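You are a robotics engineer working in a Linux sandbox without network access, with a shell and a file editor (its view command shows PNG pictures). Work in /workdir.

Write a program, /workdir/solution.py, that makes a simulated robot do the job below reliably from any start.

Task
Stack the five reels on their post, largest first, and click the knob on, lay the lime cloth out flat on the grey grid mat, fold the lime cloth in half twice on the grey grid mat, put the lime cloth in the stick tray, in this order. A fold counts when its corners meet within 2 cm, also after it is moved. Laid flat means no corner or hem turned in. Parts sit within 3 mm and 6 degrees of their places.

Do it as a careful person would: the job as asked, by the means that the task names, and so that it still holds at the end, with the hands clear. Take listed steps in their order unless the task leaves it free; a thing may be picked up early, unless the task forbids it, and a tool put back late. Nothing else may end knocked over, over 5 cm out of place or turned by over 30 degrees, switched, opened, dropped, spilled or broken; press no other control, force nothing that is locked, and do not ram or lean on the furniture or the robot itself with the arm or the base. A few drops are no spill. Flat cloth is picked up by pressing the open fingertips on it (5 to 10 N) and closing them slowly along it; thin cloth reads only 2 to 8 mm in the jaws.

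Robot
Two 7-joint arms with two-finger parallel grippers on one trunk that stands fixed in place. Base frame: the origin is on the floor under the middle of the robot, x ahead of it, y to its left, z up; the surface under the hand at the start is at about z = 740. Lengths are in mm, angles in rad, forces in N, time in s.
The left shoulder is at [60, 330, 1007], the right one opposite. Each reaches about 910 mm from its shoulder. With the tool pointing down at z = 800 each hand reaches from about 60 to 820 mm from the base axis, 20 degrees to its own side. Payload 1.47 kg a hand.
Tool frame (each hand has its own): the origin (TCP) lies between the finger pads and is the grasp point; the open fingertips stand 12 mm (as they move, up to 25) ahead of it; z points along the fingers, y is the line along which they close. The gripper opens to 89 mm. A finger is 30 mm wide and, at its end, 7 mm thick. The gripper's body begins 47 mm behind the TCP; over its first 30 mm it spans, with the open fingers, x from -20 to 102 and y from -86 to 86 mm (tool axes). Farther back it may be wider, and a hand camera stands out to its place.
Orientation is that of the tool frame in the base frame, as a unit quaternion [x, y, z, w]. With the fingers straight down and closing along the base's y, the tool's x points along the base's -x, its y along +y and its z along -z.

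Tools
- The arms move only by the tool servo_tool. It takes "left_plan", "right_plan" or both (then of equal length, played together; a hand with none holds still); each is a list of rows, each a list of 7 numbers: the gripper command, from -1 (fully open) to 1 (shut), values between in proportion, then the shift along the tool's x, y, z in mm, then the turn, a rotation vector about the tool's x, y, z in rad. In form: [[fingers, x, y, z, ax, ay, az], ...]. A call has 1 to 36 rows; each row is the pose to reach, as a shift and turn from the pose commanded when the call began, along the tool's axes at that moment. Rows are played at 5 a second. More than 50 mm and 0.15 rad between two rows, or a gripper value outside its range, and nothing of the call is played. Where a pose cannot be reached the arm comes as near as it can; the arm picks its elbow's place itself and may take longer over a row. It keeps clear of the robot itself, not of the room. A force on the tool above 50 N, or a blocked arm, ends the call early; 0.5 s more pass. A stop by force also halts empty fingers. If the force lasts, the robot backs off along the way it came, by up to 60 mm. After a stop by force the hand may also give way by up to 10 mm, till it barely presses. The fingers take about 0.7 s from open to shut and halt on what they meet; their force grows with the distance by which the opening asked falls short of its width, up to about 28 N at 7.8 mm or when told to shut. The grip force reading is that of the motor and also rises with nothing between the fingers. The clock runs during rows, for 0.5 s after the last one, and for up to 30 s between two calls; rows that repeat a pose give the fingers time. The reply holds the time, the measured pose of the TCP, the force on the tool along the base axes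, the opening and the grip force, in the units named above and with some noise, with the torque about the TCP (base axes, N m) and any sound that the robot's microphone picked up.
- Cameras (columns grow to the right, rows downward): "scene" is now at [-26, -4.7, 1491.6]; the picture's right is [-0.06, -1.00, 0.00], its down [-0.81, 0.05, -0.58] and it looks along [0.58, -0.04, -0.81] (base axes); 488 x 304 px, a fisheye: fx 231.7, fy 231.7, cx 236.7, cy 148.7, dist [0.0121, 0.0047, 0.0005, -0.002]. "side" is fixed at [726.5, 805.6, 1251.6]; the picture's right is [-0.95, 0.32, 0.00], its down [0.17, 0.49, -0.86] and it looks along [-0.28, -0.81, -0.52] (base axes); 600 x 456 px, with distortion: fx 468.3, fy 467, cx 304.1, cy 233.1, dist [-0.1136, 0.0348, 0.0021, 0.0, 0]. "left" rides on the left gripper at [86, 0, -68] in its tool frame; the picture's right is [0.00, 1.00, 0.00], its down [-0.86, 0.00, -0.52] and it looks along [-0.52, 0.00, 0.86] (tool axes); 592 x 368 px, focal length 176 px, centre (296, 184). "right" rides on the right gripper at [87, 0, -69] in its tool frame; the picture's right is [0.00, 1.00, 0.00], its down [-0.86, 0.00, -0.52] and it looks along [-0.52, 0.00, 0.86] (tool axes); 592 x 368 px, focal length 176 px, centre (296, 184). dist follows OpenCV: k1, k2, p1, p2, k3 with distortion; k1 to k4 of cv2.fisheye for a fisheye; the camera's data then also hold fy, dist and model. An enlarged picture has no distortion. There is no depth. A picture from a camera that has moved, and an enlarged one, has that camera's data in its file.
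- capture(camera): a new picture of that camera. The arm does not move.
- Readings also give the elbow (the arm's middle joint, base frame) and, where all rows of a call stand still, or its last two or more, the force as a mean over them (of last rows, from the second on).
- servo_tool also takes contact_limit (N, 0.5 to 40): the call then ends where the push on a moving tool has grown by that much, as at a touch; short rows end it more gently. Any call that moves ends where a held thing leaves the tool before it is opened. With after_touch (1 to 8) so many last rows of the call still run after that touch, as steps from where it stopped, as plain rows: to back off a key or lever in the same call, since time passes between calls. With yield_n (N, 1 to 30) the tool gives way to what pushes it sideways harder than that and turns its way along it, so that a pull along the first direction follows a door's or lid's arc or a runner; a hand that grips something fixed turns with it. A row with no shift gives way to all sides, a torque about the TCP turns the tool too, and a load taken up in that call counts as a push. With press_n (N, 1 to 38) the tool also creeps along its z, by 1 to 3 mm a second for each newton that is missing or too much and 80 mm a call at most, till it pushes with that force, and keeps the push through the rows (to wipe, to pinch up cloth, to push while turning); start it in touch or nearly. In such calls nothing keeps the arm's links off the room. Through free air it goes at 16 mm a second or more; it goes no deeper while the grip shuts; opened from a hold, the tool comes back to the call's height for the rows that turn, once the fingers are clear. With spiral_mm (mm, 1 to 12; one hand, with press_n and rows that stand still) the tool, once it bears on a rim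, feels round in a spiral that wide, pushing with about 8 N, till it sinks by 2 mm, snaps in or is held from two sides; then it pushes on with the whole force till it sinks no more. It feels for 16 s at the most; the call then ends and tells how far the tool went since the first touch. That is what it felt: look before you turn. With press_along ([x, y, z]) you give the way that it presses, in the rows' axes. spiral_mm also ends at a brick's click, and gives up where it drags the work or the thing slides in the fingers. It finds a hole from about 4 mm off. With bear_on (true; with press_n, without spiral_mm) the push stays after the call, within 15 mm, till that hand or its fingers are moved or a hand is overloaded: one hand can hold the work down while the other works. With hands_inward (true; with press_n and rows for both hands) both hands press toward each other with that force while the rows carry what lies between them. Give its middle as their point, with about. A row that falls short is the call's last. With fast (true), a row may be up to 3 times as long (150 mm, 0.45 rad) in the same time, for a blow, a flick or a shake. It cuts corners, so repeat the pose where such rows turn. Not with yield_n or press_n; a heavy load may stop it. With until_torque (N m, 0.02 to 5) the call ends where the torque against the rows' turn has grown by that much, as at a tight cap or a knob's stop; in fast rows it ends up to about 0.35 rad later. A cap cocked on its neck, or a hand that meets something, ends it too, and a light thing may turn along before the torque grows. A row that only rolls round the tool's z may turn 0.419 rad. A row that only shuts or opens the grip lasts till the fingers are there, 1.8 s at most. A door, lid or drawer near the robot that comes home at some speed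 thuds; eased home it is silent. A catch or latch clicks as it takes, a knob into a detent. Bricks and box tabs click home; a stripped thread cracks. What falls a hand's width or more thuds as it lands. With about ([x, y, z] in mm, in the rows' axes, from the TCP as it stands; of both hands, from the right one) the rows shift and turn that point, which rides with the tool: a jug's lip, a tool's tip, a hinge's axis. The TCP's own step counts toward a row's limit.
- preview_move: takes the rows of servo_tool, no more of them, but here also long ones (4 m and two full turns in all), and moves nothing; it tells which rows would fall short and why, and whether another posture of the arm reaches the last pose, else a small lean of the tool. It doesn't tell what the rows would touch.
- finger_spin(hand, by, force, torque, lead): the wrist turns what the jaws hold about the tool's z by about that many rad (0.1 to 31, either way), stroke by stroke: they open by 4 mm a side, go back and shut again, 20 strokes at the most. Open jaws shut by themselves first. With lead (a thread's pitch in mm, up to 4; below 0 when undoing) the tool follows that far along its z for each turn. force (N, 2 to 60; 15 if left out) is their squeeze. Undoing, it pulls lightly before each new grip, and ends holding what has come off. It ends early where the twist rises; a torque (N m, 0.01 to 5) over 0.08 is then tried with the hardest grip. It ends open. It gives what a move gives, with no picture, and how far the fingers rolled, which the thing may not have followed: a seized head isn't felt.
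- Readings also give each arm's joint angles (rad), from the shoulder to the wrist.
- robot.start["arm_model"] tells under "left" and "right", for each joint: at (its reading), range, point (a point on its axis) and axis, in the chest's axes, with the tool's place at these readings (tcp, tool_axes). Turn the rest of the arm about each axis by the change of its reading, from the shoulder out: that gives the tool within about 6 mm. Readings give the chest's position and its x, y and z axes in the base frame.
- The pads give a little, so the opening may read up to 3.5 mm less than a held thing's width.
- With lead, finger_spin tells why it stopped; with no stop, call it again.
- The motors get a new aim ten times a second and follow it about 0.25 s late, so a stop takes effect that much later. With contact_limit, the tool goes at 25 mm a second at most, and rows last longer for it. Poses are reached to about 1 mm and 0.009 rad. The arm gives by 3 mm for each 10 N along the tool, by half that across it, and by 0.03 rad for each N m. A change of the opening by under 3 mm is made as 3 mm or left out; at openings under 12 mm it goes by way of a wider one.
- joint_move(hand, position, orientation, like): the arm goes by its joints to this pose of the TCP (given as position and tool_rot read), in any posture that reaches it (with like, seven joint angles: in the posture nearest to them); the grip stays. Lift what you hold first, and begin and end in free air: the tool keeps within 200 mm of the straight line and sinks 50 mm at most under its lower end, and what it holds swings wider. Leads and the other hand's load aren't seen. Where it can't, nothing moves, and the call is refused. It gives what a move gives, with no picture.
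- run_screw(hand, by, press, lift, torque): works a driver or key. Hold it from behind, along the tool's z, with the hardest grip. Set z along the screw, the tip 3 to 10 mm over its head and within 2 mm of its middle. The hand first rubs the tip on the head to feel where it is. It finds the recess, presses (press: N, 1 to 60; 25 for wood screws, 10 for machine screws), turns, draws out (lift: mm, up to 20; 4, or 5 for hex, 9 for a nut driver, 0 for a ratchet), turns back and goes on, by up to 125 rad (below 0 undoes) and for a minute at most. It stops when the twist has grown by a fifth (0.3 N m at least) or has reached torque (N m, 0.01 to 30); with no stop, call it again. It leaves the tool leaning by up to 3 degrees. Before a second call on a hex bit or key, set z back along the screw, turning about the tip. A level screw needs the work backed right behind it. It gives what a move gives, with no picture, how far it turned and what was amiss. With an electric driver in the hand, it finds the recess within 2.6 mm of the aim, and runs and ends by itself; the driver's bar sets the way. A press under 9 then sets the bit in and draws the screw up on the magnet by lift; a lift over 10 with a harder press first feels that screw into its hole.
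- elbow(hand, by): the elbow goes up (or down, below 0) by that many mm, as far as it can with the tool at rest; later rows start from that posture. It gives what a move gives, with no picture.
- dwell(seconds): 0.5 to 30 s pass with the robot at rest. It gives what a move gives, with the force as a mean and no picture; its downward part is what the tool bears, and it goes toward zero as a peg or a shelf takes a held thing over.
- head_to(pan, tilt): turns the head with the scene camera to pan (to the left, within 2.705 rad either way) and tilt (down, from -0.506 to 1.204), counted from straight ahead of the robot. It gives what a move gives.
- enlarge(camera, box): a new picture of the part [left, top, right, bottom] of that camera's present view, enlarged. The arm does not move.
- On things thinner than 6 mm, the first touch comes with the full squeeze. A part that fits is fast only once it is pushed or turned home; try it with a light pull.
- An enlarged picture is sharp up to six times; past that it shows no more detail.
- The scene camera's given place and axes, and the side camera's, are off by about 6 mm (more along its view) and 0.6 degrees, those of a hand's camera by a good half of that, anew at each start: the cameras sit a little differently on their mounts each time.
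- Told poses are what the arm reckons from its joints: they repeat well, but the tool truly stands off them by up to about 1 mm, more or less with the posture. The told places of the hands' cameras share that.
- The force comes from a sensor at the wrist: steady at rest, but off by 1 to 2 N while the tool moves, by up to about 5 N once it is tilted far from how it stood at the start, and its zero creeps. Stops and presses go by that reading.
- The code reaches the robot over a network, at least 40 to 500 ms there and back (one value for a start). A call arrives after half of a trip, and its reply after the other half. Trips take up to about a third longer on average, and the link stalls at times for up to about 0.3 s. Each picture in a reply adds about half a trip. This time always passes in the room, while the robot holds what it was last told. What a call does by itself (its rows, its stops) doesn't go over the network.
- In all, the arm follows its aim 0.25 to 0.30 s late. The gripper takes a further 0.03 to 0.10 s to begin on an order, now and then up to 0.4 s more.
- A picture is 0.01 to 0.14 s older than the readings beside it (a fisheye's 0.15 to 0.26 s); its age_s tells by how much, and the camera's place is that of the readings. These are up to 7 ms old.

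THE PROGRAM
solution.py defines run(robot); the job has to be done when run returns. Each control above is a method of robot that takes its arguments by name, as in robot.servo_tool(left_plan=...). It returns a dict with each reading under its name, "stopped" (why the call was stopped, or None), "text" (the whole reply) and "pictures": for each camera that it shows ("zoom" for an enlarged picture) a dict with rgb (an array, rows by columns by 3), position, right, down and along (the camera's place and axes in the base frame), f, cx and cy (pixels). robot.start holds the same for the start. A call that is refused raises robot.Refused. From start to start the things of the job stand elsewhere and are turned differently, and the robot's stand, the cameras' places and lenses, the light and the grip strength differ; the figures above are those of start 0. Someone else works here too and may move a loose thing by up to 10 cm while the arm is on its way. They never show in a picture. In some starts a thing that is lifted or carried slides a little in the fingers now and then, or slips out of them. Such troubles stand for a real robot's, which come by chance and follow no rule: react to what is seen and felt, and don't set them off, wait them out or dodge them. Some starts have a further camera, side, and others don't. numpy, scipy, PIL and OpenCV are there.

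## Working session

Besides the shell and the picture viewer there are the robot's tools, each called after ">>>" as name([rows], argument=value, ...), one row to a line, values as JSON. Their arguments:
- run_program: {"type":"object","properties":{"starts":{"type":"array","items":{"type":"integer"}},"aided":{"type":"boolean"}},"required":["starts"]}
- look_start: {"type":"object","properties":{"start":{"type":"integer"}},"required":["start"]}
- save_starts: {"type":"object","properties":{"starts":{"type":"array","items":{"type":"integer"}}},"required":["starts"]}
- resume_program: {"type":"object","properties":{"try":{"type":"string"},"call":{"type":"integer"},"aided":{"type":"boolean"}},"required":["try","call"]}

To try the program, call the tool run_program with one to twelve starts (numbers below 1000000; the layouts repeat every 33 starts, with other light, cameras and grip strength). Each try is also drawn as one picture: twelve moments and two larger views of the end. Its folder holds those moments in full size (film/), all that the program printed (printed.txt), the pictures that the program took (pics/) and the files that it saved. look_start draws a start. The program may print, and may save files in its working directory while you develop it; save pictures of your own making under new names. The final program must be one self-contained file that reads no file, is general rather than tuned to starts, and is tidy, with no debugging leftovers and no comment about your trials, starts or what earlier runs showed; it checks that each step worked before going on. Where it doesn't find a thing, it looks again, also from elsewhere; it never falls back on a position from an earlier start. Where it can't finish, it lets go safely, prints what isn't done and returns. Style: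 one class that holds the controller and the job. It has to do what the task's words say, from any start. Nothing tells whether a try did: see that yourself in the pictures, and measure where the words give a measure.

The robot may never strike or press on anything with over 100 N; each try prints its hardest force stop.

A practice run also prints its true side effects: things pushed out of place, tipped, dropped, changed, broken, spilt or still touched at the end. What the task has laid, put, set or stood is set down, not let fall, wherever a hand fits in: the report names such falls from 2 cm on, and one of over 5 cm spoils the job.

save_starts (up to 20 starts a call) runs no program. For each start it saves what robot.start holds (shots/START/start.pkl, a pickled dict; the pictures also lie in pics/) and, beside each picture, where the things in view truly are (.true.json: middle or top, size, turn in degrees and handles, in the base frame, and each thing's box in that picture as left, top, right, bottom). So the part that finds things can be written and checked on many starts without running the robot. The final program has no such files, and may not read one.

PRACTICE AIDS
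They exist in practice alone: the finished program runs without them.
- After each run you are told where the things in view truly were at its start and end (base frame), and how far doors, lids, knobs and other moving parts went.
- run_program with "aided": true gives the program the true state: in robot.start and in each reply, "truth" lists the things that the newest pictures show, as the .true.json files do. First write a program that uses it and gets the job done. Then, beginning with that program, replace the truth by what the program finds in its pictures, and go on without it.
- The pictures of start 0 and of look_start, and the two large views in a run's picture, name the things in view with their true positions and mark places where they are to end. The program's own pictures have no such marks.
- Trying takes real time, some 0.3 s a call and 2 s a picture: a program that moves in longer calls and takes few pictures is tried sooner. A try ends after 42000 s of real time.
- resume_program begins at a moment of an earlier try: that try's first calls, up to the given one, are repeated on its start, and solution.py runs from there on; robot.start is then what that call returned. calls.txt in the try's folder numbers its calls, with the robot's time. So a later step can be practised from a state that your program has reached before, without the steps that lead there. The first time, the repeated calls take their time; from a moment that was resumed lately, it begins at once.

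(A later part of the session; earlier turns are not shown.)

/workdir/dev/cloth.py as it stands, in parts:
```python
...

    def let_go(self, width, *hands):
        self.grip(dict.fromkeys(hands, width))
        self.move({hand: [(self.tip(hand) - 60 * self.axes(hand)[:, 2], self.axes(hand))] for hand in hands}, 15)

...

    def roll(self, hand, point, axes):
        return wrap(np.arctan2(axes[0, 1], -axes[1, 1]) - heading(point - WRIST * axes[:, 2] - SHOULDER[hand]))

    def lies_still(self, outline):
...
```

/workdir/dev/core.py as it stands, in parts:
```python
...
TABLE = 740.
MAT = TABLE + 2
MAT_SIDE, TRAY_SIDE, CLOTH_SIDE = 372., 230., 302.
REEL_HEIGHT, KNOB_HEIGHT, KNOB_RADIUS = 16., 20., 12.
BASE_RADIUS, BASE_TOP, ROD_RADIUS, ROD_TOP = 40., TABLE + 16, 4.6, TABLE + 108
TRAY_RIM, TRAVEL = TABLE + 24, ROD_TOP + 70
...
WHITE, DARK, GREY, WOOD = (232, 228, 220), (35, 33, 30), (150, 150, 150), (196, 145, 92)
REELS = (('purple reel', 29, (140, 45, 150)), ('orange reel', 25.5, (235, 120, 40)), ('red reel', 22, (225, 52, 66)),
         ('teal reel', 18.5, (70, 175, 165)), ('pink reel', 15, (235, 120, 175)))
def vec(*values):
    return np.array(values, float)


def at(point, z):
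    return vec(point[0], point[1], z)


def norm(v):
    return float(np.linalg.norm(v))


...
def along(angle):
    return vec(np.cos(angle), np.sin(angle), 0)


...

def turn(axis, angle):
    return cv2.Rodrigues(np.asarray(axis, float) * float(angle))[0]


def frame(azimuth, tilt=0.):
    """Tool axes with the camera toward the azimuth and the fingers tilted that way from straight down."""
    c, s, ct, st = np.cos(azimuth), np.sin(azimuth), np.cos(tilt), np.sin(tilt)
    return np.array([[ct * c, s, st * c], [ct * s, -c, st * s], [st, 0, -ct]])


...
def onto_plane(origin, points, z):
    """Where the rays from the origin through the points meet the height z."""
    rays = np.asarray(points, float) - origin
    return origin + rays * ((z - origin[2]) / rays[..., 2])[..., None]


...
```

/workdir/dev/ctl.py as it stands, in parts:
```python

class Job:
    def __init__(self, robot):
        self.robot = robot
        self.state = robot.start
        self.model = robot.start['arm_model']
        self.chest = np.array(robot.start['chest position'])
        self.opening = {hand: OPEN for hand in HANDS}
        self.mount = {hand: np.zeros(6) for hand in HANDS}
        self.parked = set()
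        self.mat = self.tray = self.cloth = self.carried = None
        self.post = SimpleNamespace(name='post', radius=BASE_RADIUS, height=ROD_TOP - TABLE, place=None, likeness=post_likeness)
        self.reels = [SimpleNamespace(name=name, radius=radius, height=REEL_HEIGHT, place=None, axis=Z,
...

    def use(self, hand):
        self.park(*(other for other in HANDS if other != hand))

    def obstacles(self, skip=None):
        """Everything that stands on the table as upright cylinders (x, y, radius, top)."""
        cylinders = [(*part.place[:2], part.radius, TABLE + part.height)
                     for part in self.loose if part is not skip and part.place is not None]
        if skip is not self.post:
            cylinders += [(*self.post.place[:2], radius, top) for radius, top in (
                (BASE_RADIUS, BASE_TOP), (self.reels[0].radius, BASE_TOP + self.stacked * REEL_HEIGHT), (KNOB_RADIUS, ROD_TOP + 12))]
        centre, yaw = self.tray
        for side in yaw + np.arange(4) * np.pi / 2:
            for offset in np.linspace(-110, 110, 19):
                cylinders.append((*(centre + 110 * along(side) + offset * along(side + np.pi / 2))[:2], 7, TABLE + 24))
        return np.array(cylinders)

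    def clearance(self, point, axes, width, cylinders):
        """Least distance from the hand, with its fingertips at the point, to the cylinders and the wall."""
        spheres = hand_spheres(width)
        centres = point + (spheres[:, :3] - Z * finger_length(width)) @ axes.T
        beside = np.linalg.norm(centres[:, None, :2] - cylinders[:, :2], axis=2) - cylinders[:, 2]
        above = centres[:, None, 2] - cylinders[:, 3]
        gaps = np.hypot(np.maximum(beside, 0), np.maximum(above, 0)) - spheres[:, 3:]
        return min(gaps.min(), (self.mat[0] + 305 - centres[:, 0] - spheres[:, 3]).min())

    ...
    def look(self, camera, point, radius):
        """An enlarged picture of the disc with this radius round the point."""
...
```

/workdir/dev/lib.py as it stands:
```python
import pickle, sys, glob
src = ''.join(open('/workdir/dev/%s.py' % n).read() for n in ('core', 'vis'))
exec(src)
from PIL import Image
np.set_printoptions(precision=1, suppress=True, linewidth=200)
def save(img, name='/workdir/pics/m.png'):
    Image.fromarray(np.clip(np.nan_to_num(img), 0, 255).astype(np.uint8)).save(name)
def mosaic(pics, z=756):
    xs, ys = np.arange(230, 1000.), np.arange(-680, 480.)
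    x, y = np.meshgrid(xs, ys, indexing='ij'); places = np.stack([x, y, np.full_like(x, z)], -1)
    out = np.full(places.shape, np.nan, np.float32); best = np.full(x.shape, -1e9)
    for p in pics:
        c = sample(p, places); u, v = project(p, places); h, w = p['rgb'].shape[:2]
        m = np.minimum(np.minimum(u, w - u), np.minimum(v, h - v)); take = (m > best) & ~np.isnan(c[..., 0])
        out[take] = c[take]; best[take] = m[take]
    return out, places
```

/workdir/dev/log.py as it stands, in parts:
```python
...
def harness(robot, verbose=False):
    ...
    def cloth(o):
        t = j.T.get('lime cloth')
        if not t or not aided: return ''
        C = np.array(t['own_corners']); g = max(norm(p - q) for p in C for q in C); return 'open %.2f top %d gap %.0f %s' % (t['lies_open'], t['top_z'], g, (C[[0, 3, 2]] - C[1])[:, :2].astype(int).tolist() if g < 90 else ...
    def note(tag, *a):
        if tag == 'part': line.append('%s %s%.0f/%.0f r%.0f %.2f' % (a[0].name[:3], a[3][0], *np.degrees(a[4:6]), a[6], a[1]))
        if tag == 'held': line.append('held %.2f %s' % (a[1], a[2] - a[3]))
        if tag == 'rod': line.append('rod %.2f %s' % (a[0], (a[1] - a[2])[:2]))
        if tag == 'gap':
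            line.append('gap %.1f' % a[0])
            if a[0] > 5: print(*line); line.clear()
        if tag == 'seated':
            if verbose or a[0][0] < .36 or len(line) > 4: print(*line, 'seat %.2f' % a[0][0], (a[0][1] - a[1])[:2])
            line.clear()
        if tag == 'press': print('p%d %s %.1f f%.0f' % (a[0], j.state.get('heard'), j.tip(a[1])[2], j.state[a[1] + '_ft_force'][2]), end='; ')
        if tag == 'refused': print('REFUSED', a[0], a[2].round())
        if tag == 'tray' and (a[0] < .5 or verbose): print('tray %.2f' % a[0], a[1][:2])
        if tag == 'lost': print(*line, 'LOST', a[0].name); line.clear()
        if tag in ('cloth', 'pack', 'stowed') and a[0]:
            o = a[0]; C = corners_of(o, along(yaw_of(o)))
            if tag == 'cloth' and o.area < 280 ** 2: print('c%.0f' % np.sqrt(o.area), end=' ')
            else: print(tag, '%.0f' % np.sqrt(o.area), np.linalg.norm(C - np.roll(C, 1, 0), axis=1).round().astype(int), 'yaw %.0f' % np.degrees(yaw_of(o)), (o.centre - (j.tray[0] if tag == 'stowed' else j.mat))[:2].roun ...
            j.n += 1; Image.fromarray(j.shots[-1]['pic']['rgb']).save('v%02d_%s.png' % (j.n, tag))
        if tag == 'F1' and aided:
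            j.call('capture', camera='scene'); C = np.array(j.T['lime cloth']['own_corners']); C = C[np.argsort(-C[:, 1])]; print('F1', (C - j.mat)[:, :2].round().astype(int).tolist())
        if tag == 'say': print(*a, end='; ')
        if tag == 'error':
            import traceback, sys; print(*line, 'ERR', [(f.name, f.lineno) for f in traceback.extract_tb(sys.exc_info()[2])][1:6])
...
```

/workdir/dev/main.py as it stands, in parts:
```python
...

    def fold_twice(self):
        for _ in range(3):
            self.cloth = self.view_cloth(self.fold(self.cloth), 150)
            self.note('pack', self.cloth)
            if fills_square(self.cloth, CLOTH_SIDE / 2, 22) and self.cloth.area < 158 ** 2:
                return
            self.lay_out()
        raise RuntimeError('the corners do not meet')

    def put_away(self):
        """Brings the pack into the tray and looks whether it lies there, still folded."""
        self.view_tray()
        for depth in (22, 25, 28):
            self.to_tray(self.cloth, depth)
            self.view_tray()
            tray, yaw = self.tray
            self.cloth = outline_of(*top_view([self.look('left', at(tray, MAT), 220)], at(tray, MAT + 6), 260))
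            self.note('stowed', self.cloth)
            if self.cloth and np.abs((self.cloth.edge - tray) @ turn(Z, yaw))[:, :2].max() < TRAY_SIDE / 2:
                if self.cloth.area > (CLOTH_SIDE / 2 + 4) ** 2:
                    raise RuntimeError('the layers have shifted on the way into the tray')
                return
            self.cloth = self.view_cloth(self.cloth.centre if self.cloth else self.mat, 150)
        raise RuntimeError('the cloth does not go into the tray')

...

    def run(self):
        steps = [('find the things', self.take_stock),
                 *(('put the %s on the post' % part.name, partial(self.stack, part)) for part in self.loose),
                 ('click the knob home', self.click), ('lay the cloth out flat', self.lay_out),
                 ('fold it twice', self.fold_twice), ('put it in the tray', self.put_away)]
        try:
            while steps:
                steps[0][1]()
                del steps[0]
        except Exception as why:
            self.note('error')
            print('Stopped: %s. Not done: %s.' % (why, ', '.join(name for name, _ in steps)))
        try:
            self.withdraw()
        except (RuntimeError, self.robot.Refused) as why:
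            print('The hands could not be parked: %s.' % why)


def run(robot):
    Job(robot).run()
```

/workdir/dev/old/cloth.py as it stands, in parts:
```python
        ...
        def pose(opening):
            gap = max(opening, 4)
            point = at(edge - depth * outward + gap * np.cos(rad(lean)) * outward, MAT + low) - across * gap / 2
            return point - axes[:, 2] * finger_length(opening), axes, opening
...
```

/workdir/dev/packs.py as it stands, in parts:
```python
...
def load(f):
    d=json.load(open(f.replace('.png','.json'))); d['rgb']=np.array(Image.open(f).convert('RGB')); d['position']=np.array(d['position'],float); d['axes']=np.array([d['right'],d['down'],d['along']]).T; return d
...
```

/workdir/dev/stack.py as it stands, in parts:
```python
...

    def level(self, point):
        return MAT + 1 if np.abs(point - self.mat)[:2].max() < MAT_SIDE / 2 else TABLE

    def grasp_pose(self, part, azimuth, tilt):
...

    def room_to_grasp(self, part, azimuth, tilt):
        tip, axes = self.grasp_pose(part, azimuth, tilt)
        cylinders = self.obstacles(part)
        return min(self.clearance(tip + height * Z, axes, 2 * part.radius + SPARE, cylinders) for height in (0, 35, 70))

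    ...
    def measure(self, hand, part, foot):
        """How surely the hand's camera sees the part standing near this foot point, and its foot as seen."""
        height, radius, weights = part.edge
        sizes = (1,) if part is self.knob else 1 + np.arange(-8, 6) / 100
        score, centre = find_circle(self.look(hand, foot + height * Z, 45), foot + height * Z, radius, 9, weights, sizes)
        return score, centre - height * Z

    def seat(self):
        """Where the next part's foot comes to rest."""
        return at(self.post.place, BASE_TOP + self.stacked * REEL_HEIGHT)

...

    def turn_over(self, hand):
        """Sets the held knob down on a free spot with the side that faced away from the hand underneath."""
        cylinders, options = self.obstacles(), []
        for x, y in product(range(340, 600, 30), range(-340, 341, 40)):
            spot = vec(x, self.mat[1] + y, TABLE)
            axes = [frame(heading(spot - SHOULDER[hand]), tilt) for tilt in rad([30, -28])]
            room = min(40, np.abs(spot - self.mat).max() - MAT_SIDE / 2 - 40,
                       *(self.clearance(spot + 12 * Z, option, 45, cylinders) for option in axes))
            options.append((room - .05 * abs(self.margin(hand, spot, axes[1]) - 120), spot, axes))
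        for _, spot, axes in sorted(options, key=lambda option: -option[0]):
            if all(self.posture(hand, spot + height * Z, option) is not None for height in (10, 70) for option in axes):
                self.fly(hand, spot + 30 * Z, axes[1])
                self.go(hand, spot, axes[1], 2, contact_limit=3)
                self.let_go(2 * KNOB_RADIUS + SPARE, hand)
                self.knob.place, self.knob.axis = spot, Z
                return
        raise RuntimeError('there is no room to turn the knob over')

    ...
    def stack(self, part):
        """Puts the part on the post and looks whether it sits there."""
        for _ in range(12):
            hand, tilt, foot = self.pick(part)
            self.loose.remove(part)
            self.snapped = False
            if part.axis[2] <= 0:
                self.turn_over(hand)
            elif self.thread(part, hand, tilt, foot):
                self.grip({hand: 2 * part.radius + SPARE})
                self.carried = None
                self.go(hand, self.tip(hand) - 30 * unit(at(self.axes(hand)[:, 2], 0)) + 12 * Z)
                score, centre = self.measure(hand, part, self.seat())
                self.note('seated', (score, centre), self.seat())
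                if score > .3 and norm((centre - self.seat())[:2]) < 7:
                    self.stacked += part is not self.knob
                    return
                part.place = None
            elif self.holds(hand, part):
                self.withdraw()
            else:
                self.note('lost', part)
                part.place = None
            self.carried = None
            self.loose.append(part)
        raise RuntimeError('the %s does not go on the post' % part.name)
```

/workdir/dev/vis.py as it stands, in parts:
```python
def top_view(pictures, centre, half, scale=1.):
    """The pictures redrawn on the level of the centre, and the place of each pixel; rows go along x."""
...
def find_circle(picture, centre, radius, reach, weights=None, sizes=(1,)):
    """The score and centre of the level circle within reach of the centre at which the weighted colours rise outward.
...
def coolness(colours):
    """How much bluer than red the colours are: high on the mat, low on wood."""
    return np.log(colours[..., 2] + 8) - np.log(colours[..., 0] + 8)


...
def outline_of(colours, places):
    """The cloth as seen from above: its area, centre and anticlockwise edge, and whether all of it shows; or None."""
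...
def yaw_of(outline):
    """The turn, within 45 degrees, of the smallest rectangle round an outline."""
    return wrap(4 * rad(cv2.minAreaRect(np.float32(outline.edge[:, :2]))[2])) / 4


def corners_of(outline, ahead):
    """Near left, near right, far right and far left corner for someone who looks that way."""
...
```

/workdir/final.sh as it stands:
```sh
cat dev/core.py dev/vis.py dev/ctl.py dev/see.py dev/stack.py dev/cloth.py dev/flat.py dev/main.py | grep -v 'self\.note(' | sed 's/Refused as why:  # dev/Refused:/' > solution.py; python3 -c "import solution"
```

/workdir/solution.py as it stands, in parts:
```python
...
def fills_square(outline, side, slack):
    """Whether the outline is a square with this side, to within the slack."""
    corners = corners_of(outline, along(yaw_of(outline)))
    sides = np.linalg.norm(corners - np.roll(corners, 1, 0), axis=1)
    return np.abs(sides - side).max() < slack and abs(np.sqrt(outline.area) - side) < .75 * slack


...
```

View /workdir/pics/m2.png

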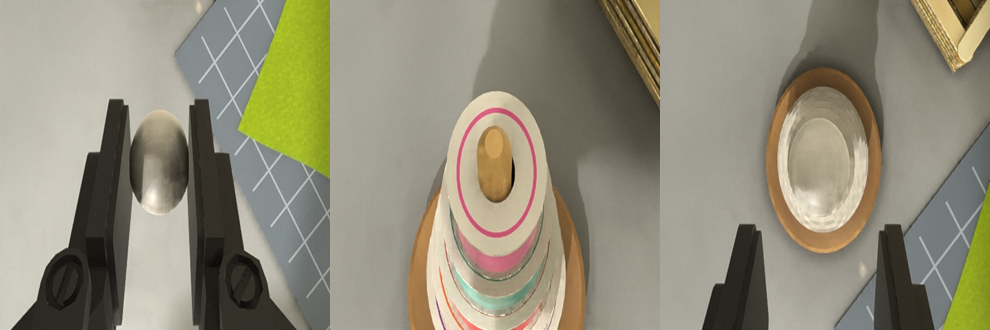

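View /workdir/pics/m.png

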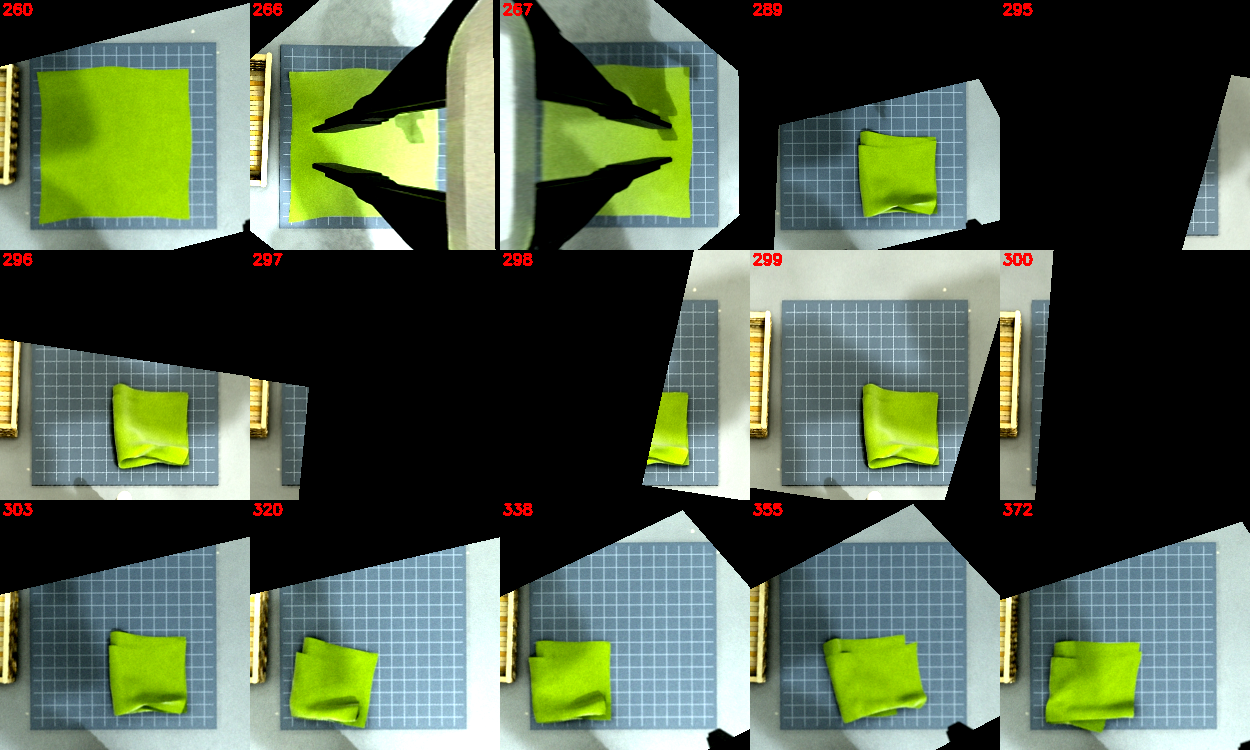

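```bash
cd /workdir; cat > /tmp/t4.py <<'E'
import sys,glob,json; sys.path.insert(0,'/workdir/dev')
from packs import *
def cen(p,z): return onto_plane(p['position'],p['position']+p['axes']@np.array([(p['rgb'].shape[1]/2-p['cx'])/p['f'],(p['rgb'].shape[0]/2-p['cy'])/p['f'],1]),z)
for d in sorted(glob.glob('/workdir/runs/094_start*')):
    fs=sorted(glob.glob(d+'/pics/*_zoom.png'),key=lambda f:int(f.split('/')[-1].split('_')[0]))
    if '142' in d: continue
    f=fs[-4] if '145' not in d else d+'/pics/289_zoom.png'
    p=load(f); o=outline_of(*top_view([p],cen(p,743),220)); C=corners_of(o,along(yaw_of(o)))
    p2=load(fs[-1]); o2=outline_of(*top_view([p2],cen(p2,748),220))
    print(d[-3:],round(o.area**.5,1),np.linalg.norm(C-np.roll(C,1,0),axis=1).round(),round(o2.area**.5,1))
E
python3 /tmp/t4.py; cat > /tmp/t5.py <<'E'
import sys,glob,json; sys.path.insert(0,'/workdir/dev')
from packs import *
R=[]
for d in sorted(glob.glob('/workdir/runs/085_start*')+glob.glob('/workdir/runs/062_start*')):
    S=pickle.load(open(d+'/shots.pkl','rb')); r=[]
    for s in S:
        if s['tag']==45 and 'at' in s and 800<s['at'][2]<850 and np.linalg.norm(s['at'][:2]-s['T']['ribbon post']['centre'][:2])<8:
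            col,pl=top_view([s['pic']],at(s['at'],ROD_TOP),8,2); c=ndimage.gaussian_filter(coolness(col),2)
            r.append('%d:%.2f/%.2f'%(s['at'][2],c.min(),np.ptp(c)))
    print(d[-3:],*r)
p=load('/workdir/runs/094_start142/pics/212_zoom.png'); col,pl=top_view([p],vec(490,197,ROD_TOP),8,2); c=ndimage.gaussian_filter(coolness(col),2); print(c.min(),np.ptp(c))
E
python3 /tmp/t5.py
```

```text
138 155.3 [167. 150. 157. 157.] 152.9
139 149.6 [164. 146. 148. 148.] 152.5
140 152.1 [165. 148. 153. 150.] 148.8
141 146.2 [159. 140. 147. 147.] 148.7
143 149.8 [159. 149. 151. 151.] 147.8
144 148.2 [160. 142. 152. 150.] 153.2
145 153.5 [176. 140. 154. 149.] 187.4
146 149.5 [162. 141. 149. 151.] 149.6
147 153.0 [165. 148. 152. 155.] 150.5
148 159.7 [174. 155. 159. 160.] 149.4
149 150.0 [162. 142. 153. 153.] 150.6
t36 804:-1.40/1.15 804:-1.39/1.14 820:-0.74/1.85 820:-0.74/1.85 836:-0.81/0.58 836:-0.81/0.58 846:-0.15/0.04 846:-0.15/0.03
t38 804:-1.38/1.09 804:-1.39/1.10 820:-0.83/1.86 820:-0.83/1.88
t41 804:-1.26/1.20 804:-1.24/1.19 820:-0.69/1.89 820:-0.70/1.89 836:-0.65/0.61 836:-0.64/0.60 846:-0.12/0.02 846:-0.12/0.02
t44 804:-1.25/1.11 804:-1.25/1.11 820:-0.73/1.82 820:-0.73/1.81 836:-0.73/0.56 836:-0.73/0.56 846:-0.15/0.02 846:-0.15/0.01
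113 804:-1.22/1.12 820:-0.68/1.78 836:-0.64/0.54 846:-0.12/0.02
114 804:-1.30/1.15 820:-0.68/1.85 836:-0.71/0.57 846:-0.13/0.02
115 804:-1.27/1.11 820:-0.70/1.74 836:-0.85/0.64 846:-0.26/0.03
116 804:-1.60/1.16 820:-0.98/1.75 836:-0.93/0.56 846:-0.35/0.06
117 804:-1.39/1.13 820:-0.79/1.71 836:-0.79/0.55 846:-0.22/0.02
118 804:-1.33/1.13 820:-0.73/1.76 836:-0.73/0.56
119 804:-1.38/1.13 820:-0.92/1.82 836:-0.92/0.56 846:-0.27/0.09
120 804:-1.41/1.14 820:-0.80/1.81 836:-0.78/0.56 846:-0.22/0.04
121 804:-1.41/1.14 820:-0.81/1.84 836:-0.73/0.73 846:-0.23/0.04
122 804:-1.25/1.14 820:-0.72/1.77 836:-0.72/0.55 846:-0.11/0.05
123 804:-1.40/1.11 820:-0.82/1.79 836:-0.83/0.61 846:-0.25/0.03
124 804:-1.31/1.15 820:-0.69/1.76 836:-0.78/0.57 846:-0.14/0.04
-0.2302639 0.057693675
```

```bash
cd /workdir; cat > /tmp/t6.py <<'E'
import sys,glob,json; sys.path.insert(0,'/workdir/dev')
from packs import *
from multiprocessing import Pool
def one(d):
    S=pickle.load(open(d+'/shots.pkl','rb')); r={}
    for s in S:
        if s['tag']==45 and 'at' in s and 765<s['at'][2]<840 and np.linalg.norm(s['at'][:2]-s['T']['ribbon post']['centre'][:2])<8:
            k=int(round((s['at'][2]-772)/16)); n,rd,col=REELS[k]
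            sc,c=find_circle(s['pic'],s['at'],rd-3.2,9,np.log(np.divide(WHITE,col)),1+np.arange(-8,6)/100)
            neg=0
            if k<4:
                n,rd,col=REELS[k+1]; neg=find_circle(s['pic'],s['at']+16*Z,rd-3.2,9,np.log(np.divide(WHITE,col)),1+np.arange(-8,6)/100)[0]
            r[k]='%.2f/%.1f (%.2f)'%(sc,norm((c-s['at'])[:2]),neg)
    return d[-3:]+' '+'  '.join(r.values())
print('\n'.join(Pool(6).map(one,sorted(glob.glob('/workdir/runs/085_start*')+glob.glob('/workdir/runs/062_start*')))))
E
python3 /tmp/t6.py
```

```text
t36 0.86/0.4 (0.78)  0.87/1.2 (0.85)  0.89/1.5 (0.66)  0.87/0.8 (0.31)  0.76/1.4 (0.00)
t38 0.87/0.7 (0.79)  0.86/1.3 (0.70)  0.88/1.6 (0.32)  0.85/0.9 (0.25)
t41 0.74/1.8 (0.67)  0.87/0.7 (0.86)  0.88/1.5 (0.40)  0.86/0.8 (0.28)  0.75/0.6 (0.00)
t44 0.83/1.9 (0.76)  0.86/0.7 (0.85)  0.88/0.5 (0.64)  0.86/0.6 (0.27)  0.75/0.9 (0.00)
113 0.79/0.2 (0.72)  0.85/0.9 (0.84)  0.88/0.6 (0.55)  0.85/1.1 (0.29)  0.76/0.8 (0.00)
114 0.75/0.8 (0.70)  0.86/0.7 (0.84)  0.88/0.9 (0.53)  0.85/0.8 (0.29)  0.73/0.5 (0.00)
115 0.86/1.4 (0.79)  0.87/0.4 (0.85)  0.87/0.5 (0.66)  0.84/0.9 (0.31)  0.77/0.7 (0.00)
116 0.86/1.0 (0.78)  0.87/0.7 (0.86)  0.89/1.6 (0.63)  0.86/0.6 (0.29)  0.76/0.0 (0.00)
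117 0.76/1.8 (0.70)  0.85/0.6 (0.84)  0.89/1.2 (0.65)  0.87/2.2 (0.29)  0.76/0.4 (0.00)
118 0.85/2.1 (0.75)  0.86/2.3 (0.84)  0.88/0.5 (0.39)  0.86/1.1 (0.31)  0.73/0.6 (0.00)
119 0.86/3.8 (0.78)  0.86/2.4 (0.84)  0.88/3.4 (0.37)  0.86/2.4 (0.27)  0.76/3.5 (0.00)
120 0.86/0.4 (0.77)  0.87/0.9 (0.85)  0.89/0.8 (0.46)  0.86/0.7 (0.26)  0.76/0.4 (0.00)
121 0.86/0.4 (0.79)  0.84/1.3 (0.82)  0.89/0.8 (0.69)  0.87/0.7 (0.29)  0.70/0.4 (0.00)
122 0.73/1.0 (0.67)  0.85/0.7 (0.84)  0.87/0.9 (0.57)  0.85/0.8 (0.27)  0.72/0.5 (0.00)
123 0.86/1.0 (0.78)  0.85/2.9 (0.84)  0.88/0.9 (0.63)  0.84/0.4 (0.30)  0.74/1.3 (0.00)
124 0.86/0.8 (0.78)  0.87/0.5 (0.85)  0.89/0.8 (0.48)  0.86/0.5 (0.29)  0.74/0.7 (0.00)
```

```bash
cd /workdir; cat > dev/ed.py <<'E'
def sub(p,*pairs):
    s=open('/workdir/dev/'+p).read()
    for a,b in pairs:
        assert s.count(a)==1,(p,a,s.count(a)); s=s.replace(a,b)
    open('/workdir/dev/'+p,'w').write(s)
E
python3 - <<'E'
import sys; sys.path.insert(0,'dev')
from ed import sub
sub('core.py',
 ("MAT_SIDE, TRAY_SIDE, CLOTH_SIDE = 372., 230., 302.\n","MAT_SIDE, TRAY_SIDE, CLOTH_SIDE = 372., 230., 302.\nWALL_BEHIND_MAT = 305.\n"),
 ("def at(point, z):\n",'def at(point, z):\n    """The point, brought to the height z."""\n'),
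 ("def turn(axis, angle):\n",'def turn(axis, angle):\n    """The matrix of a rotation about the axis."""\n'))
sub('ctl.py',
 ("class Job:\n",'class Job:\n    """The controller of both arms and the job. Poses are those of the fingertips, in mm in the base frame."""\n\n'),
 ("7, TABLE + 24))","7, TRAY_RIM))"),("self.mat[0] + 305 -","self.mat[0] + WALL_BEHIND_MAT -"),
 ("    def use(self, hand):\n",'    def use(self, hand):\n        """Makes room for this hand by parking the other."""\n'))
sub('stack.py',("    def level(self, point):\n",'    def level(self, point):\n        """The height of what a part at this point stands on: the table, or the mat with the cloth."""\n'),
 ("    def room_to_grasp(self, part, azimuth, tilt):\n",'    def room_to_grasp(self, part, azimuth, tilt):\n        """How far the hand stays from everything else on its way down to the part."""\n'),
 ('''                score, centre = self.measure(hand, part, self.seat())
                self.note('seated', (score, centre), self.seat())
                if score > .3 and norm((centre - self.seat())[:2]) < 7:
''','''                if self.sits(hand, part):
                    self.note('seated')
'''),
 ('''    def turn_over(self, hand):
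''','''    def sits(self, hand, part):
        """Whether the hand's camera sees the reel on its seat or, for the knob, no more of the wooden rod."""
        if part is self.knob:
            tip = at(self.post.place, ROD_TOP)
            colours, _ = top_view([self.look(hand, tip, 45)], tip, 8, 2)
            return np.ptp(ndimage.gaussian_filter(coolness(colours), 2)) < .3
        score, centre = self.measure(hand, part, self.seat())
        return score > .3 and norm((centre - self.seat())[:2]) < 8

    def turn_over(self, hand):
'''),
 ('''        """How surely the hand's camera sees the part standing near this foot point, and its foot as seen."""''',
  '''        """How surely the hand's camera sees the part standing near this foot point, and its foot as seen."""'''))
sub('cloth.py',("    def roll(self, hand, point, axes):\n",'    def roll(self, hand, point, axes):\n        """How far the wrist is rolled out of the arm\'s plane in this pose."""\n'),
 ("    def let_go(self, width, *hands):\n",'    def let_go(self, width, *hands):\n        """Opens the hands to the width and draws them back along their fingers."""\n'))
sub('main.py',("    def fold_twice(self):\n",'    def fold_twice(self):\n        """Folds the cloth and looks whether a square of half its side has come of it."""\n'),
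 ("fills_square(self.cloth, CLOTH_SIDE / 2, 22) and self.cloth.area < 158 ** 2","fills_square(self.cloth, CLOTH_SIDE / 2, 34) and self.cloth.area < (CLOTH_SIDE / 2 + 11) ** 2"),
 ("(CLOTH_SIDE / 2 + 4) ** 2","(CLOTH_SIDE / 2 + 5) ** 2"),
 ("    def run(self):\n",'    def run(self):\n        """Takes the steps in their order and tells what is left undone."""\n'))
sub('log.py',("            if verbose or a[0][0] < .36 or len(line) > 4: print(*line, 'seat %.2f' % a[0][0], (a[0][1] - a[1])[:2])\n","            if verbose or len(line) > 4: print(*line)\n"))
E
sh final.sh; cp solution.py dev/final_095.py
```

```text
(no output)
```

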